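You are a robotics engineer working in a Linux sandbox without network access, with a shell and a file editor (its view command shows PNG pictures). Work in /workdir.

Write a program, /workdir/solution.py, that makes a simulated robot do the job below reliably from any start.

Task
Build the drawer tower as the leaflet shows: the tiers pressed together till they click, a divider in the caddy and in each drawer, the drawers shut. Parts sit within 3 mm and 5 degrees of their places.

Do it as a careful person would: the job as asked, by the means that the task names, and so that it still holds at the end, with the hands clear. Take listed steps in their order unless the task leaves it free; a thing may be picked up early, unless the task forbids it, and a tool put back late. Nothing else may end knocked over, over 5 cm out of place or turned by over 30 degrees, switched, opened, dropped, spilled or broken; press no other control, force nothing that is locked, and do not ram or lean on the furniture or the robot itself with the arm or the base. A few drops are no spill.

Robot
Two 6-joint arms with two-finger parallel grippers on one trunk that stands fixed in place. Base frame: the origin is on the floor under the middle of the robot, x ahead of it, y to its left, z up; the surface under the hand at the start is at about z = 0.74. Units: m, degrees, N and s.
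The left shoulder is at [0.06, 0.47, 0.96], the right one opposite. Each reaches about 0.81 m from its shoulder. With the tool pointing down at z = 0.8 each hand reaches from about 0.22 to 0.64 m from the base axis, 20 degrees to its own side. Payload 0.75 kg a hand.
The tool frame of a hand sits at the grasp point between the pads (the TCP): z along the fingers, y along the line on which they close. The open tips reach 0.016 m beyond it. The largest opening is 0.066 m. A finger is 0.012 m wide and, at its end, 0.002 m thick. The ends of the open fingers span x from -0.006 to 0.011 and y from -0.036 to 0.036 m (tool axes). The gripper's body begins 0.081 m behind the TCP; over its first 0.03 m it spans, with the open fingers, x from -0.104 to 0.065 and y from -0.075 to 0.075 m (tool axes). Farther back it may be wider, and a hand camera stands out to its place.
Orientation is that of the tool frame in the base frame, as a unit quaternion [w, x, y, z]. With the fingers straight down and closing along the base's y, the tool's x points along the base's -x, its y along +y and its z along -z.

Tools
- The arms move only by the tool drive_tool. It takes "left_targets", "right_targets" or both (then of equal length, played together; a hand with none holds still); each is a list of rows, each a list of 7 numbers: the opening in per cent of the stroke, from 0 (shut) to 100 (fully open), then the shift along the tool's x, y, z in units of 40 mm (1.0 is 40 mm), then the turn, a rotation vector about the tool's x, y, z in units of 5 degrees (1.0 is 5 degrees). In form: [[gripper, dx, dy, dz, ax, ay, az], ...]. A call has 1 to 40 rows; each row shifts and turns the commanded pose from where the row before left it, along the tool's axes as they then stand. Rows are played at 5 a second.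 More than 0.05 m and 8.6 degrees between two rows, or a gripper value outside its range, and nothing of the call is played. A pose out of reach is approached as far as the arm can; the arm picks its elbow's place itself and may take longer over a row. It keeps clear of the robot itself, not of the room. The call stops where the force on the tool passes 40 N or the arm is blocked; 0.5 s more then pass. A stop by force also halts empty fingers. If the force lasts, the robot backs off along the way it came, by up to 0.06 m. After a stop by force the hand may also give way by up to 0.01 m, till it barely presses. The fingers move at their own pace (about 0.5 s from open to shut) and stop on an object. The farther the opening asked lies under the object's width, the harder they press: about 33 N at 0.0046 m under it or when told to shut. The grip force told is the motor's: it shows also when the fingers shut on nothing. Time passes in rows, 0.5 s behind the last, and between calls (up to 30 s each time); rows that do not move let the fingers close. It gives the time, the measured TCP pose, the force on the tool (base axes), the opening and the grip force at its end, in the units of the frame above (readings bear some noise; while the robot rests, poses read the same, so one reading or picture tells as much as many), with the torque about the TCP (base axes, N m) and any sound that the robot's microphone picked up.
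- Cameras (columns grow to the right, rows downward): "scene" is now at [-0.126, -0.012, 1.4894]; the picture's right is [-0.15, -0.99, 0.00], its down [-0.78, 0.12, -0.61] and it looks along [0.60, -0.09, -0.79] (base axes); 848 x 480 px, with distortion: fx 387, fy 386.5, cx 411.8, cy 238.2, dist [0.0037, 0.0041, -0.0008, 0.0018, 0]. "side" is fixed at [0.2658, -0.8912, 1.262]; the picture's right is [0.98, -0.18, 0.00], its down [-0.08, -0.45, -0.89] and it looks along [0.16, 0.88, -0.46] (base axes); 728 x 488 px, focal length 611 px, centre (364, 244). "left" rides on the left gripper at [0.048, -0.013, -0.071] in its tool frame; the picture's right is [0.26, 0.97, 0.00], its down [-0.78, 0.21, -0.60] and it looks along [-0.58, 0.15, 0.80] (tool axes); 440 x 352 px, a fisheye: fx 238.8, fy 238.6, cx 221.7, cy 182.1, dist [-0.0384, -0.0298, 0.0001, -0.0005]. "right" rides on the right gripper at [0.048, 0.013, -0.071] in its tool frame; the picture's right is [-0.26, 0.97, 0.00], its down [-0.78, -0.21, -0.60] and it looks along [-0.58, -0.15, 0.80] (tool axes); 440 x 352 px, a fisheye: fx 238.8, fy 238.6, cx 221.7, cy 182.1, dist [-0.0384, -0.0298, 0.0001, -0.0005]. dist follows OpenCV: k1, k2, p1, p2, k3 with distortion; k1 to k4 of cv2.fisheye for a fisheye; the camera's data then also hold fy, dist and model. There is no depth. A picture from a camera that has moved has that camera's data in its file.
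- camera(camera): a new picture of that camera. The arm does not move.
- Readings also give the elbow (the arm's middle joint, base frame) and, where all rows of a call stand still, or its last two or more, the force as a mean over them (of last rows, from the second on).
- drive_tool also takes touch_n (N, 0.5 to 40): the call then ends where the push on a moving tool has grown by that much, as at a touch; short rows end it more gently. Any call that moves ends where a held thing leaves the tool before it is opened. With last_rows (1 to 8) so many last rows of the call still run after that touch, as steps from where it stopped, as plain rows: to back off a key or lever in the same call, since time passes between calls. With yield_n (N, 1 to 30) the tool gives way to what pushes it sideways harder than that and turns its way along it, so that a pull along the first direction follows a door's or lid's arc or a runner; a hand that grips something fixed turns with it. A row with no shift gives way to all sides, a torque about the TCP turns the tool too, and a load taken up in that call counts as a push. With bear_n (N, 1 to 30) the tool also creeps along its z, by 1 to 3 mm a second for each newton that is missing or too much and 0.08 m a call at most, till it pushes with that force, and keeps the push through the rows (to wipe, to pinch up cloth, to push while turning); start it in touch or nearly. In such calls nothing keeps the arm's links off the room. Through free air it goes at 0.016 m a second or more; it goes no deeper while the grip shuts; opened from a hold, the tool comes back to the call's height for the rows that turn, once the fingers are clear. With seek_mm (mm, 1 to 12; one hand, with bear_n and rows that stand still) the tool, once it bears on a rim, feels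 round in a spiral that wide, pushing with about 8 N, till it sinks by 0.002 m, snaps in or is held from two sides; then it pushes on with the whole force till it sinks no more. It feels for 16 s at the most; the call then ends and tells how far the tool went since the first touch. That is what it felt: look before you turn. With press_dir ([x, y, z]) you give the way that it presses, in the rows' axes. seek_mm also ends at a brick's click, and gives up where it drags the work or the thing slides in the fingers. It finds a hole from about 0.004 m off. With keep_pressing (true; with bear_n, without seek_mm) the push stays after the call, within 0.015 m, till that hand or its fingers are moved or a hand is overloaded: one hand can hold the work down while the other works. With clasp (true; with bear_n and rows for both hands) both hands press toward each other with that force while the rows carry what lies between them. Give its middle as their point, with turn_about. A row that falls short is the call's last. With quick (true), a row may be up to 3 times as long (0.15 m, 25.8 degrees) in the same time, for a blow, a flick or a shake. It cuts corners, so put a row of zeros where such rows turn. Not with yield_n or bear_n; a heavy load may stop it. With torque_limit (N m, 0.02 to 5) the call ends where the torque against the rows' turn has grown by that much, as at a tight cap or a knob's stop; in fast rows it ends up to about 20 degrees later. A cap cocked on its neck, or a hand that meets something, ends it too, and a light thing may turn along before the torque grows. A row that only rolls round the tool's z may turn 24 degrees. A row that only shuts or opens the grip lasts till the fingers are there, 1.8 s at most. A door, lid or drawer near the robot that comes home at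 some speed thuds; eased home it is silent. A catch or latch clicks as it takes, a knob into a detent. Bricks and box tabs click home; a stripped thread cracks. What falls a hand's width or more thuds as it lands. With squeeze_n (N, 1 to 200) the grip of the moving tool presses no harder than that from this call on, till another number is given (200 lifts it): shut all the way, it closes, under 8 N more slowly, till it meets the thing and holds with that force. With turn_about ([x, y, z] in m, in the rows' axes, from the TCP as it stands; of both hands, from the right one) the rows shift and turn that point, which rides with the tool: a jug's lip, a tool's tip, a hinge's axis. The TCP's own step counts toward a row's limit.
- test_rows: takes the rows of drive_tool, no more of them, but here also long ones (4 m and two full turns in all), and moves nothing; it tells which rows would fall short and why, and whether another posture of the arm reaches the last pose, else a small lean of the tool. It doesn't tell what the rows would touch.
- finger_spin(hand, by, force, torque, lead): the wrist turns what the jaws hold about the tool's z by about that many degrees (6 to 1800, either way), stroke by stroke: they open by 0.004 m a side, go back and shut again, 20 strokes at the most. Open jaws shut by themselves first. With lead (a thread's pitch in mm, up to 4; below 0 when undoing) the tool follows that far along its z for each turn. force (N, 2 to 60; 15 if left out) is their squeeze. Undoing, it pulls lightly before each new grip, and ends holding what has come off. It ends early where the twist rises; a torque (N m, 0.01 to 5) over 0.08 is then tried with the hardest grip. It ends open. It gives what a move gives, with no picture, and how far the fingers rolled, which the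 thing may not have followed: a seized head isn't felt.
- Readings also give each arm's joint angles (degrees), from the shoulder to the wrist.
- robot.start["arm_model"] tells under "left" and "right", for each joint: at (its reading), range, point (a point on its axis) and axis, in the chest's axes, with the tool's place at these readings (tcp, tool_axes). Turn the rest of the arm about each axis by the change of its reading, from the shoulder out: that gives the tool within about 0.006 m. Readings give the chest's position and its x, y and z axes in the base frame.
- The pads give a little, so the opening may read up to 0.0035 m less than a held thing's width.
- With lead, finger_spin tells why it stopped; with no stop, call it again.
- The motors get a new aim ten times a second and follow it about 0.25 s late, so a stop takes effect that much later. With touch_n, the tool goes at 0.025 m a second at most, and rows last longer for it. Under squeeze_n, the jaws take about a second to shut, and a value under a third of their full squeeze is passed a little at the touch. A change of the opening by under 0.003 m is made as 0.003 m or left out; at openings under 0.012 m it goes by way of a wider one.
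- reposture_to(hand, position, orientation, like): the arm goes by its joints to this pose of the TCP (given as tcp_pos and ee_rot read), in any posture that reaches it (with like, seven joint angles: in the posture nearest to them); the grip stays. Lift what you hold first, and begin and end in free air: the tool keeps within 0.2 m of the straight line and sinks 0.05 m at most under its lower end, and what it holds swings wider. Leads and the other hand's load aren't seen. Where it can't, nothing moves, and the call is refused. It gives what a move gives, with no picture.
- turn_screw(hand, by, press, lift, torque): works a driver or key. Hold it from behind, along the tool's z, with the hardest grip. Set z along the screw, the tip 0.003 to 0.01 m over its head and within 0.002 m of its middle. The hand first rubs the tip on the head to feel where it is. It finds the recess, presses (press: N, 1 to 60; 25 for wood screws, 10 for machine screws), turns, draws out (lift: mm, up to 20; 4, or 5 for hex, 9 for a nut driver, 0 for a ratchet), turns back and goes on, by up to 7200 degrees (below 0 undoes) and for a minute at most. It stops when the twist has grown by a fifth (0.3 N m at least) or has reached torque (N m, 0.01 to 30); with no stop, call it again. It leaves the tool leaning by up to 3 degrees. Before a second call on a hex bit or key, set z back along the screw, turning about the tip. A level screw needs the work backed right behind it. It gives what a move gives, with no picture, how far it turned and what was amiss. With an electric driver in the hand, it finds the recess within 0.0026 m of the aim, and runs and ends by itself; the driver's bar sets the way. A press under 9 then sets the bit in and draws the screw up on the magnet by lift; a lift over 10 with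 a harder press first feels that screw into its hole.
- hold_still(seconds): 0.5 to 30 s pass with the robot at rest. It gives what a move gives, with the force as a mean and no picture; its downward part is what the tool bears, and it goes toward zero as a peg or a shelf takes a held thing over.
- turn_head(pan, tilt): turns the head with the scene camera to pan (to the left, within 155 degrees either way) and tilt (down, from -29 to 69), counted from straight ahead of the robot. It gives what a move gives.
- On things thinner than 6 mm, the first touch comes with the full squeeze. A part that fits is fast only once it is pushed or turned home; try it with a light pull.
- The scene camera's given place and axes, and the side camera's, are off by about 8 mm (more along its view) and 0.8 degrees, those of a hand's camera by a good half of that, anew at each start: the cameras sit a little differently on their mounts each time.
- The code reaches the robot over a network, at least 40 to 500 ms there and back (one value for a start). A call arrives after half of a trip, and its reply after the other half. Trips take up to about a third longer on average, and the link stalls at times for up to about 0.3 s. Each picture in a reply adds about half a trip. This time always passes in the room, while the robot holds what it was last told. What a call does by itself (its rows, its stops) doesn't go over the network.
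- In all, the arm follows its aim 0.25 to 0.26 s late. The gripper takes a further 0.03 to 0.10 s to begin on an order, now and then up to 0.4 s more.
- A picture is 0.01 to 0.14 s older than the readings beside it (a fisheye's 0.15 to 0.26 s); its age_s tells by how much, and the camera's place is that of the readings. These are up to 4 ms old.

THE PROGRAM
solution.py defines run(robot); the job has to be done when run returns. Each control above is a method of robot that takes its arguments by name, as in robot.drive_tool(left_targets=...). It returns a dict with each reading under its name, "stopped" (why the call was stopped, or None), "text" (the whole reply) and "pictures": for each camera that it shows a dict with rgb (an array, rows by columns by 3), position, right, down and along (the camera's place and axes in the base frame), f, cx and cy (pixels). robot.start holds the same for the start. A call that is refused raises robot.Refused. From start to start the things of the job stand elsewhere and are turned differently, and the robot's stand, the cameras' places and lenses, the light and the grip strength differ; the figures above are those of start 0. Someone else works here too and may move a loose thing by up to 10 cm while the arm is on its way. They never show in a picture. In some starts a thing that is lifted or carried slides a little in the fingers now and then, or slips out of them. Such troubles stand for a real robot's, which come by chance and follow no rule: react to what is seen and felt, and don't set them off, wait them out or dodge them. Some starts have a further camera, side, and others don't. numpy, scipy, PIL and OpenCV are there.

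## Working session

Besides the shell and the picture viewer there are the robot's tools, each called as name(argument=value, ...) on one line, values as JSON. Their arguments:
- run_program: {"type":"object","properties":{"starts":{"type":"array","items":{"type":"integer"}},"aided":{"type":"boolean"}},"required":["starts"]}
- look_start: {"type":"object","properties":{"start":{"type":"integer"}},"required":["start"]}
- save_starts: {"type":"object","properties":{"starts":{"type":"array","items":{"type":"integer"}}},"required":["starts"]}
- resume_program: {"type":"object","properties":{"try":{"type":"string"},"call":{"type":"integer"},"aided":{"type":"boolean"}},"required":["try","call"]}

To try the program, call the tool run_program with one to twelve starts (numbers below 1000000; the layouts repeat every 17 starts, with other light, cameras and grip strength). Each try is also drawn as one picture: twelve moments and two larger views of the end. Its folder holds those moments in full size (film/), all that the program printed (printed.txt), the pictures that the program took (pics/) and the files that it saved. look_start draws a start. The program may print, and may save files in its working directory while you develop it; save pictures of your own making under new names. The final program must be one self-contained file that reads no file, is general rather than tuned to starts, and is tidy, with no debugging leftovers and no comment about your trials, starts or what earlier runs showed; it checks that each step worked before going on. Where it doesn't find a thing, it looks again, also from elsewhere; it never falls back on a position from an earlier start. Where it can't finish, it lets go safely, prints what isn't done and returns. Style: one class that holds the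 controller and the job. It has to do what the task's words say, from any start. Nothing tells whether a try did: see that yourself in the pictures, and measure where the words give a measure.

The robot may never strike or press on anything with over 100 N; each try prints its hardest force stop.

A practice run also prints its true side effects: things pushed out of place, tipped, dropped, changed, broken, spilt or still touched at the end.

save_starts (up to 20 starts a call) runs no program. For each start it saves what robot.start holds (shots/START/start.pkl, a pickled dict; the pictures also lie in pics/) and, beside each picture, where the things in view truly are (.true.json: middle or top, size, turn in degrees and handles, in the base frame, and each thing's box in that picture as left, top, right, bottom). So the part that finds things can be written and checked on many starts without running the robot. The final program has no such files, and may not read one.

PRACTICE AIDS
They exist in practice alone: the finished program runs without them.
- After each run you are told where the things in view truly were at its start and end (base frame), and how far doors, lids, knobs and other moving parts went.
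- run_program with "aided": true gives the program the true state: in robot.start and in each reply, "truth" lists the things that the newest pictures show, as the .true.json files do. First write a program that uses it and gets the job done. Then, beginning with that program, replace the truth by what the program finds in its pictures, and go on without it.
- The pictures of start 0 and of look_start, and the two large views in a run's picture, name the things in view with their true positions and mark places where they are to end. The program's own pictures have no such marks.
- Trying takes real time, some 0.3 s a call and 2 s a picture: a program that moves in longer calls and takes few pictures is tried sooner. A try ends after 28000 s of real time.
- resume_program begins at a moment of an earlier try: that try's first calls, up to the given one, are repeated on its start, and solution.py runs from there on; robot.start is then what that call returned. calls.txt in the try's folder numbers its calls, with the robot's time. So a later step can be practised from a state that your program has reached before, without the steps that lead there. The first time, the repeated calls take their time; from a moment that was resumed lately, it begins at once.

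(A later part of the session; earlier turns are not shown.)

```bash
cd /workdir && cat dev/src/6_job.py
```

```text
    # ------------------------------------------------------------ the leaflet's steps

    def find_parts(self):
        """Calibrates the hands' cameras, and finds the board and all parts."""
        for hand in HANDS:
            if not self.calibrate(hand, prepare(self.robot.start['pictures'][hand])):
                self.calibrate(hand, self.snap(hand))
        self.robot.turn_head(pan=0, tilt=50)
        for pic in self.overviews():
            if 'board' not in self.nodes:
                self.add('board', None, find_board(pic, self.place(pic.camera)), spread([30, 30, 1.5], [0.1, 0.1, 3]))
                self.assume('board', pic.camera, self.place('board', pic.camera), spread([5, 5, 1e3], [1e3, 1e3, 1]))
                self.backdrop = self.place('board') @ shift(y=BOARD[1] + 0.11)  # the leaflet stands beyond it
            self.survey(pic)
            if not self.missing():
                break
        else:
            raise RuntimeError(f'a {min(self.missing())} is nowhere to be found')
        for name in sorted(self.loose(), key=lambda name: -abs(self.centre(name)[1])):
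            if not self.nodes[name].sure or self.nodes[name].lead < CLEAR_LEAD:
                self.inspect(name)

    def blockers(self, site, prints):
        """The things on the tower's site and in the drawers' lane, but for one drawer that can be the first in."""
        on_site, in_lane = ([name for name, points in prints.items() if self.within(points, site, *zone)]
                            for zone in (SITE, LANE))
        spare = [name for name in in_lane if self.nodes[name].sort == 'drawer' and name not in on_site][:1]
        return [name for name in dict.fromkeys(on_site + in_lane) if name not in spare]

    def choose_site(self):
        """A place for the tower that both arms reach well, its front to the left, with little to clear away."""
        prints = self.footprints(set(self.parts()) - {BASE})
        sites, xs, ys = [], np.arange(0.27, 0.47, 0.015), np.arange(-0.12, 0.121, 0.015)
        for x, y, a in itertools.product(xs, ys, range(150, 211, 10)):
            T = self.level(x, y, a * DEG, PLUG)
            if self.on_board(T, 0.075):
                blockers = self.blockers(T, prints)
                if all(self.nodes[self.root(name)].sort != 'holder' for name in blockers):
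                    reach = np.array([np.linalg.norm((x, y) - SHOULDER[hand][:2]) for hand in HANDS])
                    strain = ((np.maximum(0, reach - 0.53) / 0.04)**2).sum()
                    sites.append((len(blockers) + strain + ((a - 180) / 25)**2, T))
        if not sites:
            raise RuntimeError('there is no place for the tower')
        return min(sites, key=lambda site: site[0])[1]

    def clear(self, names, *zones):
        """Moves boxes off the site and these zones, each to where the hand that needs it later can take it."""
        for name in names:
            hand, use = ('left', shift(0, -OUT, FLOOR)) if 'drawer' in name else ('right', shift(z=2 * TIER))
            self.relocate(name, self.grips_for(name, [self.site @ use], (hand,)), zones)

    def clear_site(self):
        for name in filter(None, map(self.held, HANDS)):
            self.set_down(name)
        self.clear(self.blockers(self.site, self.footprints(set(self.loose()) - {BASE})), (self.site, LANE))

    def found_tower(self):
        """Stands the lowest casing where both arms can work on it."""
        if self.site is None:
            self.site = self.choose_site()
            self.add('home', 'board', inv(self.place('board')) @ self.site, spread(0.1, 0.1))
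        self.clear_site()
        self.fetch(BASE, [self.site])
        self.put(BASE, self.site)

    def drawer_in(self, casing):
        return self.held(casing, 'drawer') or self.held(casing, 'shut drawer')

    def add_drawer(self, casing):
        if not self.drawer_in(casing):
            self.fit_drawer(casing)
        self.shut(casing)

    def add_divider(self, tier):
        box = self.drawer_in(tier) or tier
        if not self.held(box):
            self.fit_divider(box)
        if box != tier:
            self.shut(tier)

    def add_tier(self, name, lower):
        if not self.clicked(name):
            self.stack(name, lower)
        if not self.clicked(name):
            self.press(name)
        self.assume(name, lower, shift(z=TIER), spread([0.3, 0.3, 1e3], [1e3, 1e3, 0.2]))
        self.add(name, lower, shift(z=TIER), spread(0.3, 0.2), name)
        self.loosen(BASE, self.sliding(BASE, 3, 2))

    def clicked(self, name):
        """Tells whether all joints of the tower up to this tier have been heard to click."""
        return self.clicks >= TIERS.index(name)

    def fit_drawer(self, casing):
        """Slides a drawer into a casing, most of the way."""
        name = self.held('left', 'drawer')
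        if name is None:
            self.clear_site()
            prints = self.footprints(self.loose('drawer'))
            name = min(prints, key=lambda n: (not self.within(prints[n], self.site, *LANE),
                                              np.linalg.norm(self.centre(n) - self.site[:3, 3])))
        entry, deep = shift(0, -OUT, FLOOR + 5 * MM), shift(0, -AJAR, FLOOR + 0.5 * MM)
        self.fetch(name, [self.place(casing) @ T for T in (entry, deep)], ('left',))
        tolerance = spread([0.7, 2, 1.1], [0.7, 0.8, 0.5])
        poses = [shift(0, -6 * MM, 20 * MM) @ entry, entry, shift(y=32 * MM) @ entry]
        self.bring(name, casing, poses, ((0, -0.06, 0.025), -90, 55, 0.165))
        for x, z in ((0, 0), (0, 2), (1.2, 0), (-1.2, 0)):
            start = shift(x * MM, 0, z * MM) @ entry
            self.align(name, casing, shift(0, -4 * MM, 4 * MM) @ start, spread([1, 2, 1.5], 1))
            self.align(name, casing, start, tolerance)
            self.creep(name, self.place(casing) @ shift(y=14 * MM) @ start, tolerance, 5 * MM)
            self.glide(name, self.place(casing) @ shift(x * MM, 32 * MM, -6.5 * MM) @ entry, 3 * MM)
            self.touched(name, casing)
            if self.observe(name, casing)[1, 3] > 21 * MM - OUT:
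                break
            self.glide(name, self.place(casing) @ shift(0, -6 * MM, 6 * MM) @ entry, 5 * MM)
            self.touched(name, casing)
            self.observe(name, casing)
        else:
            raise RuntimeError(f'the {name} does not go into the {casing}')
        self.spectate(name, casing, [poses[-1], deep, shift(z=50 * MM) @ deep], ((0, -0.02, 0.025), -90, 45, 0.2))
        for T in (shift(y=-48 * MM) @ deep, deep):
            self.glide(name, self.place(casing) @ T, 4 * MM)
            self.touched(name, casing)
            if self.observe(name, casing)[1, 3] < T[1, 3] - 15 * MM:
                raise RuntimeError(f'the {name} sticks in the {casing}')
        self.release(name, casing, FLOOR)

    def shut(self, casing):
        """Shuts a drawer by pinching its front to the casing's crossbar, and draws a strayed tower back by them."""
        name = self.drawer_in(casing)
        choices = [Record(hand=hand, hold=fingers_at(np.array([x, -57.8, 29]) * MM, flip * DEG, lean * DEG),
                          cost=(lean / 30)**2 + (hand == 'right'))
                   for hand, x, flip, lean in itertools.product(HANDS, (-19, 19), (0, 180), (0, -15, 15, -30, 30))]
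        reached = [(c.cost + 0.3 * np.linalg.norm(q - self.arms[c.hand].q), c) for c in choices
                   for q in [self.posture(c.hand, self.place(casing) @ c.hold)] if leeway(q) > 5 * DEG]
        if not reached:
            raise RuntimeError(f'the front of the {name} is out of reach')
        choice = min(reached, key=lambda pair: pair[0])[1]
        hand, ajar = choice.hand, np.clip(self.place(name, casing)[1, 3], -40 * MM, 0)
        over = self.place(casing) @ shift(y=ajar / 2) @ choice.hold
        self.park(OTHER[hand])
        self.travel(hand, self.posture(hand, over @ shift(z=-40 * MM)), min(STROKE, 32 * MM - ajar))
        self.glide(hand, over)
        self.glide(hand, self.place(casing) @ choice.hold, 3 * MM, grip=26 * MM)
        self.settle(hand, self.place(casing) @ choice.hold, spread([3, 1, 2.5], [2, 2, 1]))
        opening = self.set_grip(hand, 0, 5)
        strayed = gap(pose(), self.place('home', BASE)) * [1, 1, 0, 0, 0, 1]
        if 2 * MM < opening < 7 * MM and (abs(strayed) > spread(22, 10)).any():
            self.glide(hand, nudge(self.place(BASE), strayed) @ self.place(hand, BASE), 3 * MM)
            self.relax(hand)
            self.nodes[BASE].T = nudge(self.nodes[BASE].T, 0.8 * strayed)
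            self.loosen(BASE, self.sliding(BASE, 4, 3))
        self.set_grip(hand, 40 * MM, 3)
        self.withdraw(hand)
        self.loosen(BASE, self.sliding(BASE, 1.5, 1.5))
        if opening > 7 * MM:
            raise RuntimeError(f'the {name} does not shut')
        self.add(name, casing, SHUT, spread(0.2, 0.15), 'shut drawer')

    def swing_needed(self, name, ease):
        """How far the board has to be swung for a divider to be pinched with so many degrees of leeway."""
        grips = self.all_grips(name)
        for angle in np.arange(0, 12, 0.5) * DEG:
            T = self.after_swing(name, angle)
            if any(leeway(self.posture(grip.hand, T @ grip.hold)) > ease * DEG for grip in grips):
                break
        return angle

    def take_divider(self, name, box, ways):
        """Takes a divider so that it can go one of these ways into a box, having drawn the board nearer if need be."""
        if self.swing_needed(name, 2):
            self.swing_board(self.swung + max(self.swing_needed(part, 6) for part in self.loose(self.nodes[name].sort)))
        self.pick(name, [grip for way in ways for grip in self.grips_for(name, [self.place(box) @ T for T in way])])

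    def return_board(self):
        """Pushes a board that overhangs the table back, while the caddy still weighs down its far side."""
        if self.swung > 2.2 * DEG:
            self.swing_board(0)

    def follow_drawer(self, pic, name):
        """Takes it in if a picture from above shows that a shut drawer has come out again."""
        self.nodes[name].T = SHUT
        fit = self.fit(pic, [name], np.diag(spread([0, 10, 0], 0)**2), shift(y=-6 * MM))
        out = -gap(self.place(name, pic.camera), fit.T)[1] if fit and fit.score > 0.6 else 0
        if out > 3.5 * MM:
            self.nodes[name].T = shift(y=-out) @ SHUT

    def sight(self, pic, name, box):
        """A divider's pose in its box as this picture alone shows it; None if it does not show both."""
        tower = self.fit(pic, self.boxes(BASE), self.sliding(BASE, 4, 3))
        divider = self.fit(pic, [name], np.diag(spread([1, 4, 2], 2)**2))
        if tower and divider and tower.score > FAIR_FIT and divider.score > GOOD_FIT:
            return inv(tower.T @ self.place(box, BASE)) @ divider.T
        return None

    def between_ribs(self, name, box):
        """Tells whether both ends of a held divider are in their slots, by the belief and by a look of its own.

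        One behind a drawer's ribs may have drawn the drawer out, but unlike one between them it can go backward.
        """
        y, ribs_top, _ = SLOT[self.nodes[box].sort]
        self.touched(name, box)
        if apply(self.observe(name, box, True), DIVIDER_ENDS)[:, 2].max() > ribs_top - 2.5 * MM:
            return False
        if box != 'caddy':
            self.nodes[box].T = SHUT
            T = self.place(name, box)
            self.glide(name, self.place(box) @ pose(T[:3, :3], (0, y + 8 * MM, ribs_top - 11 * MM)), 3 * MM)
            self.touched(name, box, 3)
            self.observe(name, box, True)
        poses = self.place(name, box), self.sight(self.snap(OTHER[self.nodes[name].parent]), name, box)
        return all(T is None or abs(apply(T, DIVIDER_ENDS)[:, 1] - y - 0.5 * MM).max() < 3.7 * MM for T in poses)

    def check_divider(self, name, box, cameras):
        """Looks at a divider that has been let go. Unless it stands in its slots, it counts as loose again."""
        for camera in cameras:
            pic = self.snap(camera)
            self.see(pic, BASE)
            T = self.sight(pic, name, box)
            if T is not None:
                break
        else:
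            self.suppose(name, self.nodes[name].sort, self.place(name), 15, 12)
            raise RuntimeError(f'the {name} does not stand in the {box}')
        behind = apply(T, DIVIDER_ENDS)[:, 1].max() - SLOT[self.nodes[box].sort][0]
        if T[2, 3] > FLOOR + 3 * MM or behind > 4 * MM:
            self.add(name, box, T, spread(1, 1), self.nodes[name].sort)
            self.attach(name, 'board')
            raise RuntimeError(f'the {name} is not in its slots')

    def fit_divider(self, box):
        """Lowers a divider into the slots of a drawer or the caddy."""
        sort = 'yellow divider' if box == 'caddy' else 'purple divider'
        y, ribs_top, rim = SLOT[self.nodes[box].sort]
        heights = rim + 18 * MM, ribs_top + 5 * MM, FLOOR
        ways = [[shift(0, y, z) @ turn('z', flip) for z in heights] for flip in (0, np.pi)]
        name = self.held('left', sort) or self.held('right', sort)
        if name is None:
            name = min(self.loose(sort), key=lambda name: (self.nodes[name].parent != 'board', self.centre(name)[0]))
            self.take_divider(name, box, ways)
        hand = self.nodes[name].parent

        def handiness(way):
            q = self.posture(hand, self.place(box) @ way[-1] @ self.place(hand, name))
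            return min(leeway(q), 10 * DEG) - 0.02 * abs(q[5])

        poses = max(ways, key=handiness)
        _, hover, seat = poses
        uses = [self.place(box) @ T for T in poses]
        if not self.grip_will_do(name, uses):
            self.regrip(name, uses)
        self.bring(name, box, poses, ((0, y, ribs_top), -90 if hand == 'left' else 90, 50, 0.165), True)
        tolerance = spread([0.7, 0.7, 1.5], [1.5, 1, 0.6])
        ahead = MM if hand == 'left' else -MM
        for aside, along in ((0, 0), (0, 0), (1, -1), (-1, 1), (1, 1), (-1, -1)):
            start = shift(aside * MM, (along - 2.5) * ahead) @ hover
            self.align(name, box, shift(z=rim - ribs_top) @ start, 1.5 * tolerance, True)
            if box != 'caddy':
                self.follow_drawer(self.snap(hand), box)
            self.align(name, box, start, tolerance, True)
            self.creep(name, self.place(box) @ shift(z=-2.5 * MM) @ start, tolerance)
            for depth in (9.5, 14):
                self.glide(name, self.place(box) @ shift(0, 4.5 * ahead, -depth * MM) @ start, 2 * MM)
            if self.between_ribs(name, box):
                break
            self.glide(name, shift(z=rim - ribs_top + 22 * MM) @ self.place(name))
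            self.touched(name, box)
            self.observe(name, box, True)
            if not self.grip_will_do(name, [self.place(box) @ seat]):
                raise RuntimeError(f'the {name} has slid in the fingers')
        else:
            raise RuntimeError(f'the {name} does not go into its slots')
        self.lower(name, self.place(box) @ shift(z=-2 * MM) @ seat)
        self.release(name, box, FLOOR)
        self.add(name, box, seat, spread(0.2, 0.15), sort)
        self.loosen(BASE, self.sliding(BASE, 2, 2))
        self.check_divider(name, box, (OTHER[hand], hand))

    def stack(self, name, lower):
        """Sets a tier on the one below: a back corner of its plug dips in and slides into the corner of the rim."""
        def hung(inside, up, roll=1.8, pitch=2):
            tilt = PLUG_CORNER @ turn('y', roll * DEG) @ turn('x', -pitch * DEG) @ inv(PLUG_CORNER)
            return shift(-0.75 * inside * MM, (1 - inside) * MM, TIER + up * MM) @ tilt

        poses, tolerance = [hung(5.5, 38), hung(5.5, 18), shift(z=TIER)], spread([0.8, 1, 1.5], [0.8, 0.6, 0.6])
        self.fetch(name, [self.place(lower) @ T for T in poses[1:]], ('right',))
        self.bring(name, lower, poses, ((0, 0, TIER + 30 * MM), 90, 50, 0.19))
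        self.align(name, lower, hung(5.5, 25), 1.5 * tolerance)
        self.align(name, lower, poses[1], tolerance)
        self.creep(name, self.place(lower) @ hung(5.5, 6), tolerance)
        for stroke in (((5.5, 0.5), (-2.5, 0), (-2, -1, 0, 1)), ((-1.5, 2.5), (-7, 1.5), (-6.5, -1, 0, 1))):
            for way in stroke:
                borne = self.glide(name, self.place(lower) @ hung(*way), 2 * MM)['right_force'][2]
            if borne < 4.5:  # else it still rests on the rim, and has dragged the tower along
                break
        self.release(name, lower, TIER + 1 * MM)
        self.add(name, lower, shift(z=TIER + 1 * MM), spread([1, 1, 2], [2, 2, 1]), name)
        self.nodes[BASE].T = self.nodes[BASE].T @ shift(*hung(*way)[:2, 3])
        self.loosen(BASE, self.sliding(BASE, 4, 2))
        self.attach(name, 'board')
        seen = self.measure(self.snap('left'), name, stray=self.sliding(name, 6, 5))
        if not seen or (abs(gap(poses[-1], self.place(name, lower))) > spread([5, 5, 5], [2, 2, 4])).any():
            raise RuntimeError(f'the {name} sits on the rim of the {lower}')

    def press(self, name):
        """Presses on the middle of a tier's floor with shut fingers till it clicks."""
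        T, hand = self.place(name), 'right'
        arm, away = self.arms[hand], np.arctan2(*(T[:2, 3] - SHOULDER[hand][:2])[::-1])
        spot = pose(p=apply(T, [0, -0.012 * (name == 'caddy'), FLOOR])) @ turn('z', away)
        for lean in (0, 10, 20, 30):
            tool = spot @ turn('y', -lean * DEG) @ DOWN @ pose(p=-TIP)
            if self.posture(hand, tool)[2] > 58 * DEG:
                break
        self.park(OTHER[hand])
        self.travel(hand, self.posture(hand, shift(z=80 * MM) @ tool), 0)
        self.glide(hand, shift(z=15 * MM) @ tool)
        self.creep(hand, shift(z=4 * MM) @ tool, spread([2, 2, 2.1], 3))
        felt = self.glide(hand, tool, 3 * MM)[f'{hand}_force']
        _, places, axes = chain(hand, arm.q)
        per_newton = np.cross(axes, apply(tool, TIP) - places) @ [0, 0, -1] / STIFFNESS
        asked = 0
        while not self.clicked(name) and np.linalg.norm(felt) < 34 and asked < 45:
            more = np.clip((34 - np.linalg.norm(felt)) / 3, 1.5, 5)
            felt = self.drive(hand, [arm.q + per_newton * more] * 2)[f'{hand}_force']
            asked += more
        self.drive(hand, [arm.q - per_newton * asked * k / 6 for k in range(1, 7)])
        self.glide(hand, shift(z=80 * MM) @ self.place(hand))
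        self.resync(hand)
        if not self.clicked(name):
            raise RuntimeError(f'the {name} does not click')

    def push_knob(self, level):
        """Pushes a drawer's knob with the left hand's shut fingertips, leaning back from the knobs above it."""
        hand, world = 'left', self.obstacles()

        def tool(lean, mm, up=0):
            spot = KNOB_FRONT + [0, mm * MM, level * TIER + (up - 4) * MM]
            T = lean @ pose(p=-TIP)
            return self.place(BASE) @ pose(p=spot) @ shift(y=-apply(T, hand_spheres(0)[:8, :3])[:, 1].max()) @ T

        def fits(lean):
            postures = [self.posture(hand, tool(lean, *where)) for where in ((-30, 15), (4, 0))]
            spheres = self.spheres(hand, postures[1], 0)
            return min(map(leeway, postures)) > 2 * DEG and self.clearance(spheres[spheres[:, 3] > 0], world) > 8 * MM

        def cost(lean):
            return 3 * lean[2, 2] + 0.3 * np.linalg.norm(self.posture(hand, tool(lean, 0)) - self.arms[hand].q)

        leans = [turn('x', back * DEG) @ turn('y', side * DEG) @ turn('z', roll * DEG) @ DOWN
                 for back, side, roll in itertools.product((35, 45, 55), range(-30, 31, 15), range(0, 360, 90))]
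        lean = next(filter(fits, sorted(leans, key=cost)), None)
        if lean is not None:
            self.travel(hand, self.posture(hand, tool(lean, -30, 15)), 0)
            self.glide(hand, tool(lean, -14, 3))
            self.settle(hand, tool(lean, -9), spread(2, 1.5))
            for mm in (0, 6, -12, -30):
                self.glide(hand, tool(lean, mm), 4 * MM)
            self.resync(hand)
            self.nodes[BASE].T = self.nodes[BASE].T @ shift(y=4 * MM)
            self.loosen(BASE, np.diag(spread([0.5, 4, 0.1], [0.1, 0.1, 2])**2))

    def finish(self):
        """Pushes home the drawers, which the work above them has shaken, and checks that they are shut."""
        if not self.clicked(TIERS[-1]):
            self.press(TIERS[-1])
        self.drawers_ajar()
        for level in (2, 1, 0):
            self.push_knob(level)
        ajar = self.drawers_ajar()
        self.park()
        if ajar:
            raise RuntimeError(f'the {ajar[0]} is not shut')

    def drawers_ajar(self):
        """Looks at the tower's front from the side. Gives the drawers that stand out."""
        T, drawers = self.place(BASE), self.parts('shut drawer')
        if not self.watch('left', apply(T, [0, -0.04, 1.5 * TIER]), heading(T) + 140 * DEG, 35 * DEG, 0.19):
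            raise RuntimeError('the left camera finds no place to look from')
        pic = self.snap('left')
        self.see(pic, BASE)
        out = {}
        for name in drawers:
            fit = self.fit(pic, [name], np.diag(spread([0, 4, 0], 0)**2))
            out[name] = -gap(self.place(name, pic.camera), fit.T)[1] if fit else 0
        return [name for name in drawers if out[name] > 3 * MM]

    def get_clear(self):
        """Takes a hand that only watches away and the other out of any contact, and looks at what they hold."""
        for hand in HANDS:
            self.resync(hand)
            if not self.held(hand) and self.in_free_air(hand):
                self.make_way(hand)
        for hand, arm in self.arms.items():
            name = self.held(hand)
            if name in TIERS[1:] and self.clicked(name):
                self.release(name, TIERS[TIERS.index(name) - 1], TIER)
                continue
            if not self.in_free_air(hand):
                if name is None:
                    self.set_grip(hand, arm.grip or min(STROKE, arm.opening + RELEASE_OPEN))
                    self.withdraw(hand)
                    continue
                x, y, _ = self.place(name, BASE)[:3, 3]
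                if self.nodes[name].sort == 'drawer' and abs(x) < 20 * MM and -OUT - 8 * MM < y < 0:
                    self.glide(name, self.place(name) @ shift(y=-OUT - 8 * MM - y), 5 * MM)
                self.glide(hand, shift(z=60 * MM) @ self.place(hand))
            if name:
                self.loosen(name, self.sliding(name, 5, 8))
                if 'divider' in name:
                    self.see(self.snap(hand), name)

    def attempt(self, step, *arguments):
        """Does a step, after a trouble anew from how things then stand. Gives whether it is done."""
        for again in range(TRIES):
            try:
                if again:
                    self.get_clear()
                if self.done:
                    self.review()
                if self.done > 1:
                    self.site = self.place(BASE)
                step(*arguments)
                return True
            except (RuntimeError, ValueError, self.robot.Refused) as trouble:
                print(f'Trouble: {trouble}.')
                self.troubles += 1
                if self.site is not None and self.nodes[BASE].parent == 'board':
                    self.nodes[BASE].sure = False
        return False

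    def let_go(self):
        """Sets down whatever the hands hold, and takes them away."""
        for _ in range(3):
            try:
                self.get_clear()
                for name in filter(None, map(self.held, HANDS)):
                    self.set_down(name)
                return self.park()
            except (RuntimeError, ValueError, self.robot.Refused) as trouble:
                print(f'Trouble: {trouble}.')

    def build(self):
        steps = [('finding the parts', self.find_parts), ('setting up the white casing', self.found_tower)]
        for lower, upper in zip(TIERS, TIERS[1:]):
            steps += [(f'the drawer in the {lower}', self.add_drawer, lower),
                      (f'the divider in the {lower}', self.add_divider, lower),
                      (f'the {upper} on the {lower}', self.add_tier, upper, lower)]
        steps.insert(-1, ('putting the board back', self.return_board))
        steps += [('the divider in the caddy', self.add_divider, TIERS[-1]), ('shutting the drawers', self.finish)]
        while self.done < len(steps) and self.attempt(*steps[self.done][1:]):
            self.done += 1
        if self.done < len(steps):
            self.let_go()
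            print('Not done: ' + ', '.join(step[0] for step in steps[self.done:]) + '.')


def run(robot):
    TowerBuilder(robot).build()
```

```bash
cd /workdir && cat dev/src/5_handling.py; cat dev/sub.py; cat dev/build.sh
```

```text
    # ------------------------------------------------------------ taking and putting

    def all_grips(self, name, hands=HANDS):
        """The pinches of a part's walls, each with the tool's pose in the part's axes as its hold."""
        node, choices = self.nodes[name], []
        depth = {'holder': 7, 'purple divider': 11}.get(node.sort, 21)
        for rank, (x, y, rim, along) in enumerate(node.kind.walls):
            for hand, flip, lean in itertools.product(hands, (0, 180), (0, -10, 10, -20, 20, -30, 30, -40, 40)):
                hold = fingers_at(np.array([x, y, rim - depth]) * MM, (along + flip) * DEG, lean * DEG)
                choices.append(Record(hand=hand, hold=hold, cost=0.15 * min(rank, 3) + (lean / 30)**2))
        return choices

    def usable(self, name, T, choices, taking=False, limit=None):
        """Those grips that an arm reaches, clear of all else, when the part is at T; the best first."""
        world, fit = self.obstacles(moved={} if self.nodes[name].parent in HANDS else {name: T}), []
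        for choice in sorted(choices, key=lambda choice: choice.cost):
            q = self.posture(choice.hand, T @ choice.hold)
            if leeway(q) < (0 if taking else 4 * DEG):
                continue
            openings = (PINCH_OPEN if taking else RELEASE_OPEN,) + (() if 'divider' in name else (10 * MM,))
            room = [self.clearance(self.spheres(choice.hand, q, opening, False), world) for opening in openings]
            if min(room) > 2 * MM:
                cost = choice.cost + (max(0, 55 * DEG - q[2]) / (25 * DEG))**2 + max(0, 1 - room[0] / (6 * MM))
                fit.append(Record(**{**vars(choice), 'cost': cost + 0.3 * (q[5] / np.pi)**2}))
                if len(fit) == limit:
                    break
        return sorted(fit, key=lambda choice: choice.cost)

    def approach(self, name, wanted):
        """Brings open fingers over the best of the wanted grips, looking at the part on the way. Gives that grip."""
        choice = None
        for back in (70 * MM, 32 * MM, 32 * MM, 32 * MM):
            options = self.usable(name, self.place(name), wanted, True, 40)
            if not options:
                raise RuntimeError(f'there is no way to take the {name}')
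            same = [c for c in options if choice and c.hand == choice.hand and c.hold is choice.hold]
            choice = (same or options)[0]
            goal = self.place(name) @ choice.hold
            if np.linalg.norm((goal - self.place(OTHER[choice.hand]))[:3, 3]) < 0.35:
                self.park(OTHER[choice.hand])
            self.travel(choice.hand, self.posture(choice.hand, goal @ shift(z=-back)), STROKE)
            self.expect(choice.hand, name)
            if back < 50 * MM and (abs(gap(goal, self.place(name) @ choice.hold)) < spread(8, 6)).all():
                return choice
        raise RuntimeError(f'the {name} does not stay in place')

    def pinch(self, name, wanted):
        """Shuts the fingers on a part in the best of the wanted grips. Gives that grip as it has turned out."""
        choice = self.approach(name, wanted)
        hand, goal = choice.hand, self.place(name) @ choice.hold
        self.glide(hand, goal @ shift(z=-26 * MM), grip=PINCH_OPEN)
        self.glide(hand, goal @ shift(z=-7 * MM))
        self.creep(hand, goal, spread([2, 1.5, 2.01], 2))
        for _ in range(3):
            error = gap(goal, self.place(hand)) * [1, 0, 1, 0, 1, 0]
            opening = self.set_grip(hand, 0)
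            if 0.8 * MM < opening < 9 * MM:
                choice.hold = nudge(choice.hold, error)
                return choice
            self.set_grip(hand, PINCH_OPEN)
            if opening < 14 * MM or 'divider' not in name:
                break
            self.settle(hand, shift(z=5 * MM) @ self.place(hand), spread(1.5, 2))  # they have caught the holder
        self.nodes[name].sure = False
        raise RuntimeError(f'the fingers have missed the {name}')

    def lift(self, name, hand, hold, doubt):
        """Lifts a pinched part off its seat; the hold is known to about so many mm and degrees."""
        up = self.place(name)[:3, 2]
        self.add(name, hand, inv(hold), spread(0.2, 0.2), self.nodes[name].sort)
        self.nodes[name].taken = hold
        self.loosen(name, self.sliding(name, doubt, doubt))
        self.glide(hand, pose(p=up * 20 * MM) @ self.place(hand), 3 * MM)
        self.glide(hand, shift(z=25 * MM) @ self.place(hand) @ shift(z=-10 * MM))

    def pick(self, name, wanted):
        """Takes a part by the best of the wanted grips and lifts it."""
        choice = self.pinch(name, wanted)
        self.lift(name, choice.hand, choice.hold, 2.3)

    def sunk(self, name):
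        """How far a part has slid down between the fingers since they took it."""
        node = self.nodes[name]
        return (apply(inv(node.T), TIP) - apply(node.taken, TIP))[2]

    def board_handle(self):
        empty = [name for name in self.parts('holder') if not self.held(name)]
        if not empty:
            raise RuntimeError('there is no empty holder to move the board by')
        return min(empty, key=lambda name: np.linalg.norm(self.centre(name) - SHOULDER['left']))

    def board_swing(self, angle):
        """How the board moves, in its own axes, when it is drawn by its handle: about a point beyond its middle."""
        lever = self.nodes[self.board_handle()].T[:3, 3]
        pivot = pose(p=-lever * BOARD_DRAG**2 / (lever @ lever))
        return pivot @ turn('z', angle) @ inv(pivot)

    def after_swing(self, name, angle):
        return self.place('board') @ self.board_swing(angle) @ self.place(name, 'board') if angle else self.place(name)

    def grasp_handle(self, hand, holder, angle):
        """Pinches a holder end to end. The more the elbow is bent, the less of the force limit goes to its friction."""
        def postures(grip):
            return [self.posture(hand, self.after_swing(holder, a) @ grip.hold) for a in (0, angle)]

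        world = self.obstacles()
        grips = [grip for grip in self.all_grips(holder, (hand,)) if min(map(leeway, postures(grip))) > 2 * DEG
                 and self.clearance(self.spheres(hand, postures(grip)[0], STROKE), world) > 0]
        if not grips:
            raise RuntimeError('there is no way to move the board')
        hold = max(grips, key=lambda grip: postures(grip)[0][2] - 0.1 * abs(postures(grip)[0][5])).hold
        self.park(OTHER[hand])
        self.travel(hand, self.posture(hand, self.place(holder) @ shift(z=45 * MM) @ hold), STROKE)
        self.expect(hand, holder)
        self.glide(hand, self.place(holder) @ shift(z=14 * MM) @ hold)
        for height in (12 * MM, -1 * MM):
            self.creep(hand, self.place(holder) @ shift(z=height) @ hold, spread([2, 2, 2], 2))
        if self.set_grip(hand, 0) < 35 * MM:
            raise RuntimeError(f'the fingers have missed the {holder}')

    def swing_board(self, angle):
        """Swings the board till its left end stands nearer by that angle than at first, lifting a little to ease it.

        Away from the robot it goes only as far as the stretching arm takes it without strain.
        """
        hand, holder, away = 'left', self.board_handle(), angle < self.swung
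        self.grasp_handle(hand, holder, angle - self.swung)
        hold, felt = self.place(hand, holder), (0, 0, 5 if away else -5)
        for _ in range(30):
            if abs(angle - self.swung) < 0.3 * DEG or away and np.hypot(*felt[:2]) - 0.55 * felt[2] > 25.5:
                break
            step, before = np.clip(angle - self.swung, -0.5 * DEG, 0.5 * DEG), self.place(hand)[:3, 3]
            goal = self.after_swing(holder, step)
            way = (goal - self.place(holder))[:3, 3]
            goal = pose((goal @ hold)[:3, :3], before + way + [0, 0, 0.3 * MM * (felt[2] + 6)])
            felt = self.glide(hand, goal, 3 * MM)[f'{hand}_force']
            if self.arms[hand].opening < 35 * MM:
                break
            step *= (self.place(hand)[:3, 3] - before) @ way / (way @ way)
            self.nodes['board'].T = self.place('board') @ self.board_swing(step)
            self.swung += step
            self.loosen('board', np.diag(spread([3, 3, 0], [0, 0, 0.5])**2))
            self.assume(holder, hand, inv(hold), spread([1, 1, 1e3], 1e3))
        self.relax(hand)
        self.set_grip(hand, STROKE)
        self.glide(hand, shift(z=45 * MM) @ self.place(hand))
        self.resync(hand)
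        self.loosen('board', np.diag(spread([5, 5, 0], [0, 0, 1])**2))
        for name in self.loose():
            if 'divider' not in name:
                _, rise, tilt = self.lying(self.nodes[name].kind, self.centre(name)[:2])
                self.loosen(name, np.diag(spread([5, 5, rise], [tilt, tilt, 1 + tilt / 2])**2))
        self.see(self.snap(hand), holder)
        self.review()
        if angle - self.swung > DEG:
            raise RuntimeError('the board does not come along')

    def release(self, name, parent, height):
        """Lets go of a part that stands at that height in its new parent's axes, and draws the hand away."""
        hand = self.nodes[name].parent
        self.lay_flat(name, parent, height)
        self.set_grip(hand, RELEASE_OPEN)
        self.withdraw(hand)

    def withdraw(self, hand, distance=50 * MM):
        self.glide(hand, self.place(hand) @ shift(z=-distance), 10 * MM)
        self.resync(hand)

    def lower(self, name, goal):
        """Lowers a held part to a pose in short moves, or till it is felt to stand: it may hang lower than believed."""
        hand, least = self.nodes[name].parent, 12
        for _ in range(12):
            height = max(0, gap(goal, self.place(name))[2] - 5 * MM)
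            felt = self.glide(name, goal @ shift(z=height), 3 * MM)[f'{hand}_force'][2]
            if height == 0 or felt > least + 9:
                break
            least = min(least, felt)

    def stand(self, name, T):
        """Stands a held part on the board."""
        hand = self.nodes[name].parent
        self.travel(hand, self.posture(hand, T @ shift(z=36 * MM) @ self.place(hand, name)))
        self.settle(name, T @ shift(z=21 * MM), spread([3, 3, 4], 1.5))
        self.lower(name, T @ shift(z=-4 * MM))

    def put(self, name, T):
        """Sets a held box down on the board."""
        hand = self.nodes[name].parent
        self.stand(name, T)
        self.release(name, 'board', -self.nodes[name].kind.low[2])
        self.set_grip(hand, STROKE)
        self.expect(hand, name)

    def footprints(self, names):
        return {name: apply(self.place(name), self.nodes[name].kind.coarse.points) for name in names}

    @staticmethod
    def within(points, T, low, high):
        local = apply(inv(T), points)[:, :2]
        return ((local > low) & (local < high)).all(1).any()

    def on_board(self, T, margin):
        return (abs(apply(inv(self.place('board')), T[:3, 3])[:2]) < BOARD - margin).all()

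    def free_places(self, name, zones=()):
        """Poses for a part on free places of the board, off the tower's site and these zones; the handiest first."""
        kind, here, board = self.nodes[name].kind, self.place(name), self.place('board')
        taken = [points[::4] for points in self.footprints(set(self.parts()) - set(self.family(name))).values()]
        for T, (low, high) in [(self.site, SITE), *zones]:
            taken.append(apply(T, lattice(low + 5 * MM, high - 5 * MM, 0.02)))
        spots = apply(board, lattice(0.03 - BOARD, BOARD - 0.03, 0.012))
        reach = cdist(spots[:, :2], [SHOULDER[hand][:2] for hand in HANDS]).min(1)
        inside = (BOARD - abs(apply(inv(board), spots)[:, :2])).min(1)
        awkward = np.maximum(0, reach - 0.48) + np.maximum(0, 0.06 - inside)
        cost = np.linalg.norm(spots - here[:3, 3], axis=1) + 3 * awkward
        places = []
        for angle in np.arange(0, 360, 15) * DEG:
            axes = turn('z', angle)[:3, :2]
            low, high = (spots @ axes + end[:2] for end in (kind.low, kind.high))
            others = np.vstack(taken) @ axes
            room = np.maximum(low[:, None] - others, others - high[:, None]).max(2).min(1)
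            swing = abs((angle - heading(here) + np.pi) % (2 * np.pi) - np.pi)
            total = cost + 0.03 * swing + 15 * np.maximum(0, 18 * MM - room)
            places += [(total[k], *spots[k, :2], angle) for k in np.flatnonzero(room > 6 * MM)]
        return (self.level(*place[1:], -kind.low[2]) for place in sorted(places))

    def relocate(self, name, wanted, zones=()):
        """Puts a box on a free place, if it can be on one where one of the wanted grips takes it."""
        now = self.usable(name, self.place(name), self.all_grips(name), True)
        places = list(self.free_places(name, zones)) if now else []
        for T in itertools.chain((T for T in places if self.usable(name, T, wanted, True, 1)), places):
            both = self.usable(name, T, now, limit=12)
            if both:
                self.pick(name, both)
                return self.put(name, T)
        raise RuntimeError(f'there is no way to bring the {name} to a free place')

    def present_grip(self, name):
        hand = self.nodes[name].parent
        return [Record(hand=hand, hold=self.place(hand, name), cost=0)]

    def set_down(self, name):
        for T in self.free_places(name):
            if self.usable(name, T, self.present_grip(name)):
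                return self.put(name, T)
        raise RuntimeError(f'there is no free place for the {name}')

    def grips_for(self, name, uses, hands=HANDS, choices=None):
        choices = choices or self.all_grips(name, hands)
        for T in uses:
            choices = self.usable(name, T, choices)
        return choices

    def grip_will_do(self, name, uses):
        firm = self.sunk(name) < (4 if 'purple' in name else 8) * MM
        return firm and self.grips_for(name, uses, choices=self.present_grip(name))

    def regrip(self, name, uses):
        """Stands a divider on the board and shifts the parted fingers to a grip that will do at these poses."""
        hand = self.nodes[name].parent
        side = self.place(hand, name)[1, 1]
        alike = [grip for grip in self.all_grips(name, (hand,)) if grip.hold[1, 1] * side > 0]
        wanted = self.grips_for(name, uses, choices=alike)
        for T in self.free_places(name):
            if self.usable(name, T, self.present_grip(name)) and self.usable(name, T, wanted):
                hold = self.usable(name, T, wanted)[0].hold
                self.stand(name, T)
                self.lay_flat(name, 'board', 0)
                self.set_grip(hand, REGRIP_OPEN)
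                self.glide(hand, self.place(name) @ hold, 3 * MM)
                self.settle(hand, self.place(name) @ hold, spread([3, 2, 2], 3))
                self.set_grip(hand, 0)
                self.lift(name, hand, hold, 4)
                return self.see(self.snap(hand), name)
        raise RuntimeError(f'there is no free place for the {name}')

    def fetch(self, name, uses, hands=HANDS):
        """Gets a box into a grip that will do at all the poses where it is to be used."""
        if self.nodes[name].parent in HANDS:
            if self.nodes[name].parent in hands and self.grip_will_do(name, uses):
                return
            self.set_down(name)
        wanted = self.grips_for(name, uses, hands)
        if not self.usable(name, self.place(name), wanted, True, 1):
            self.relocate(name, wanted)
        self.pick(name, wanted)

    # ------------------------------------------------------------ fitting one part to another

    def spectate(self, name, target, poses, view):
        """Sets the other hand's camera to watch a held part, out of its way to these poses on the target.

        The view is (focus, azimuth, elevation, distance) in the target's axes.
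        """
        hand, T = self.nodes[name].parent, self.place(target)
        postures = [self.posture(hand, T @ local @ self.place(hand, name)) for local in poses]
        focus, azimuth, elevation, distance = view
        azimuth += (0, 20, -20)[self.troubles % 3]
        for way in (np.linspace(self.arms[hand].q, postures[0], 8)[5:-1], ()):
            coming = np.vstack([self.spheres(hand, q, RELEASE_OPEN) for q in (*way, *postures)])
            if self.watch(OTHER[hand], apply(T, focus), heading(T) + azimuth * DEG, elevation * DEG, distance, coming):
                return
        raise RuntimeError(f'the {OTHER[hand]} camera finds no place to look from')

    def bring(self, name, target, poses, view, own=False):
        """Brings a held part to the first of its poses on the target, with the other hand's camera watching."""
        hand = self.nodes[name].parent
        self.park(hand)
        self.spectate(name, target, poses, view)
        self.expect(OTHER[hand], target)
        self.travel(hand, self.posture(hand, self.place(target) @ poses[0] @ self.place(hand, name)))
        if self.parked(OTHER[hand]):
            self.spectate(name, target, poses, view)
        self.loosen(name, self.sliding(name, 1, 1))
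        self.observe(name, target, own)
        if self.sunk(name) > 8 * MM:
            raise RuntimeError(f'the {name} has slid in the fingers')

    def observe(self, name, target, own=False):
        """Measures a held part and its target together. Gives the part's pose in the target's axes.

        The holding hand's own camera sees too little of them to overrule the other one, so it only refines.
        """
        hand = self.nodes[name].parent
        scores = dict.fromkeys((name,) if self.covers(name, target) else (self.root(target), name), 0)
        for camera in (OTHER[hand], hand)[:1 + own]:
            pic = self.snap(camera)
            self.loosen(name, self.sliding(name, 0.15, 0.15))
            for part, score in scores.items():
                if score > GOOD_FIT + 0.05:
                    self.measure(pic, part, self.boxes(part))
                else:
                    scores[part] = max(score, self.see(pic, part))
        if not all(scores.values()):
            raise RuntimeError(f'the {min(scores, key=scores.get)} is not where it should be')
        return self.place(name, target)

    def covers(self, name, target):
        """Tells whether a tier hangs so close over another that it hides the rim."""
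        return name in TIERS and self.place(name, target)[2, 3] < TIER + 60 * MM

    def align(self, name, target, local, tolerance, own=False):
        """Moves a held part till the cameras show it at a pose on its target."""
        for _ in range(3):
            self.creep(name, self.place(target) @ local, tolerance)
            self.observe(name, target, own)
            if (abs(gap(self.place(name, target), local)) < 2.5 * tolerance).all():
                break

    def touched(self, name, target, mm=1.5):
        """After a contact both the held part and the tower may have given way."""
        root = self.root(target)
        self.loosen(name, self.sliding(name, 0.7, 1))
        self.loosen(root, self.sliding(root, mm, 1))
def sub(p,*pairs):
    p='/workdir/dev/'+(p if p.startswith('debug') else 'src/'+p); s=open(p).read()
    for a,b in pairs:
        assert a in s,(p,a); s=s.replace(a,b)
    open(p,'w').write(s)
def between(p,a,b,new):
    p='/workdir/dev/src/'+p; s=open(p).read(); i=s.index(a); j=s.index(b,i) if b else len(s)
    open(p,'w').write(s[:i]+new+s[j:])
#!/bin/bash
# build.sh            -> clean solution ; build.sh dbg [experiment.py] -> with debug layer
cd /workdir; cat dev/src/*.py > tmp/core.py
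if [ -z "$1" ]; then cp tmp/core.py solution.py; else cat tmp/core.py dev/debug.py $2 > solution.py; fi
sed -i 's/return Record(edge=edge\[own\]/return Record(uv=uv, edge=edge[own]/' tmp/core.py
python -m py_compile solution.py && rm -rf __pycache__
```

```bash
cd /workdir && sed -n 1,110p dev/src/1_geometry.py; sed -n 1,60p dev/src/3_belief.py
```

```text
"""Builds the drawer tower of the leaflet with two soft arms.

The head camera finds the parts and the hand cameras measure them by fitting their edges. A Kalman filter
joins these fits into one picture of the parts, the joints' offsets and the cameras' mounts. One arm brings a
part to its place while the other watches, and every step is looked at before the next one begins.

Poses are 4 x 4 matrices in metres, and small steps are (shift, rotation vector) in the axes of the thing moved.
"""
import itertools
import time
from types import SimpleNamespace as Record

import cv2
import numpy as np
from scipy.ndimage import grey_dilation
from scipy.optimize import least_squares
from scipy.spatial.distance import cdist
from scipy.spatial.transform import Rotation
from scipy.special import erf

MM, DEG = 0.001, np.pi / 180
HANDS = ('left', 'right')
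OTHER = {'left': 'right', 'right': 'left'}


# ---------------------------------------------------------------- poses

def pose(R=np.eye(3), p=(0, 0, 0)):
    T = np.eye(4)
    T[:3, :3], T[:3, 3] = R, p
    return T


def shift(x=0, y=0, z=0):
    return pose(p=(x, y, z))


def turn(axis, angle):
    """A turn about the x, y or z axis, in radians."""
    i, j = {'x': (1, 2), 'y': (2, 0), 'z': (0, 1)}[axis]
    T = np.eye(4)
    T[i, i] = T[j, j] = np.cos(angle)
    T[j, i], T[i, j] = np.sin(angle), -np.sin(angle)
    return T


def inv(T):
    return pose(T[:3, :3].T, -T[:3, :3].T @ T[:3, 3])


def apply(T, points):
    return np.asarray(points) @ T[:3, :3].T + T[:3, 3]


def unit(v):
    return v / (np.linalg.norm(v, axis=-1, keepdims=True) + 1e-12)


def nudge(T, step):
    return T @ pose(cv2.Rodrigues(np.array(step[3:], float))[0], step[:3])


def gap(A, B):
    """The step that nudges A onto B."""
    D = inv(A) @ B
    return np.r_[D[:3, 3], Rotation.from_matrix(D[:3, :3]).as_rotvec()]


def adjoint(T):
    """Carries a small step from the axes of T to those in which T is given."""
    R, (x, y, z) = T[:3, :3], T[:3, 3]
    return np.block([[R, np.array([[0, -z, y], [z, 0, -x], [-y, x, 0]]) @ R], [np.zeros((3, 3)), R]])


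def spread(mm, degrees):
    """Six amounts for a step, from one or three numbers each for the shift and the turn."""
    return np.r_[np.ones(3) * mm * MM, np.ones(3) * degrees * DEG]


def heading(T):
    return np.arctan2(T[1, 0], T[0, 0])


def lattice(low, high, pitch):
    """Points about a pitch apart that fill a rectangle in the plane z = 0."""
    xs, ys = (np.linspace(a, b, int((b - a) / pitch) + 2) for a, b in zip(low, high))
    return np.array(list(itertools.product(xs, ys, [0])))


# ---------------------------------------------------------------- the robot

SHOULDER = {'left': np.array([0.06, 0.47, 0.96]), 'right': np.array([0.06, -0.47, 0.96])}
LINKS = (('z', shift()), ('y', shift(0.06, 0, 0.3) @ turn('y', -np.pi / 2)), ('y', shift(0.3)),
         ('x', shift()), ('y', shift()), ('x', shift(0.1997) @ turn('y', np.pi / 2)))
LOWEST, HIGHEST = np.array([[-120, -80, 36, -150, 14, -170], [120, 66, 160, 150, 118, 170]]) * DEG
UTMOST = LOWEST - 2 * DEG, HIGHEST + 2 * DEG
SAG = np.array([0, -0.33, 0.15, 0, -0.12, 0]) * DEG           # a joint's aim less its angle, without friction
SLACK = np.array([0.08, 0.72, 0.28, 0.21, 0.19, 0.18]) * DEG  # how far friction keeps a joint behind its aim
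STIFFNESS = np.array([45, 280, 240, 10, 40, 10])              # N m for each radian between aim and angle
OFFSET = np.array([1, 1, 1, 2.2, 2.2, 2.2]) * DEG             # lasting error of a joint's reading
WANDER = np.array([0.2, 0.3, 0.3, 0.35, 0.35, 0.35]) * DEG    # the part of that error that changes with posture
STROKE = 66 * MM
TIP = np.array([4.5, 0, 15]) * MM
DOWN = turn('y', np.pi)


def chain(hand, q):
    """The tool's pose at the joint angles q, and each joint's place and axis."""
    T, places, axes = pose(p=SHOULDER[hand]), [], []
    for angle, (axis, link) in zip(q, LINKS):


# ---------------------------------------------------------------- the controller and the job

PARTS = {'white casing': 1, 'caddy': 1, 'pink casing': 1, 'teal casing': 1, 'drawer': 3,
         'purple divider': 3, 'yellow divider': 1}
TIERS = ('white casing', 'pink casing', 'teal casing', 'caddy')
BASE = TIERS[0]
TRIES = 8
FAIR_FIT, GOOD_FIT, SURE_FIT = 0.42, 0.5, 0.58
CLEAR_LEAD = 0.12              # how much better a box has to fit one way round than the other
PINCH_OPEN, RELEASE_OPEN, REGRIP_OPEN = 28 * MM, 16 * MM, 8 * MM
OUT, AJAR = 128 * MM, 22 * MM  # how far a drawer stands out before it enters, and when it is let go
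SHUT = shift(0, -1 * MM, FLOOR)  # a shut drawer's pose in its casing
SITE, LANE = np.array([[[-64, -70], [64, 78]], [[-60, -214], [60, -58]]]) * MM  # kept free, in the tower's axes
# A divider's slots: how far back they are, the height of their ribs, and that of the rim above them.
SLOT = {'shut drawer': np.array([1, 30.5, 43.5]) * MM, 'caddy': np.array([8, 42.5, 51]) * MM}


class TowerBuilder:
    """Keeps a belief about the arms, cameras and parts, moves the arms by it, and does the leaflet's steps."""

    def __init__(self, robot):
        self.robot = robot
        self.covariance = np.zeros((0, 0))
        self.nodes = {}
        self.arms = {}
        self.head = pose()
        self.site = self.backdrop = None
        self.done = self.troubles = self.clicks = self.swung = 0
        for hand in HANDS:
            q = self.read_joints(robot.start, hand)
            self.arms[hand] = Record(q=q, aim=q, way=np.zeros(6), slack=SLACK, opening=robot.start[f'{hand}_opening'],
                                     grip=STROKE, bias=np.zeros(12), slots=self.extend(np.r_[OFFSET, WANDER]))
            mount = inv(chain(hand, q)[0]) @ prepare(robot.start['pictures'][hand]).read
            self.add(f'{hand} camera', hand, mount, spread(4, 0.5))
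        self.add('scene camera', 'head', pose(), spread(9, 0.8))

    # ------------------------------------------------------------ belief: a tree of poses with one covariance

    def extend(self, deviations):
        n = len(self.covariance)
        self.covariance = np.pad(self.covariance, (0, len(deviations)))
        self.covariance[n:, n:] = np.diag(deviations**2)
        return slice(n, n + len(deviations))

    def add(self, name, parent, T, deviations, kind=None):
        """Enters a thing at the pose T in its parent's axes, forgetting all that was known of it."""
        slots = self.nodes[name].slots if name in self.nodes else self.extend(deviations)
        self.covariance[slots] = self.covariance[:, slots] = 0
        self.covariance[slots, slots] = np.diag(deviations**2)
        self.nodes[name] = Record(parent=parent, T=T, slots=slots, kind=KINDS.get(kind), sort=kind, sure=True, lead=1)

    def linearised(self, name):
        """A thing's pose in the base frame, and how it moves with the errors of the belief."""
        if name in self.nodes:
            node = self.nodes[name]
            T, J = self.linearised(node.parent)
            T = T @ node.T
            J[:, node.slots] += adjoint(T)
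```

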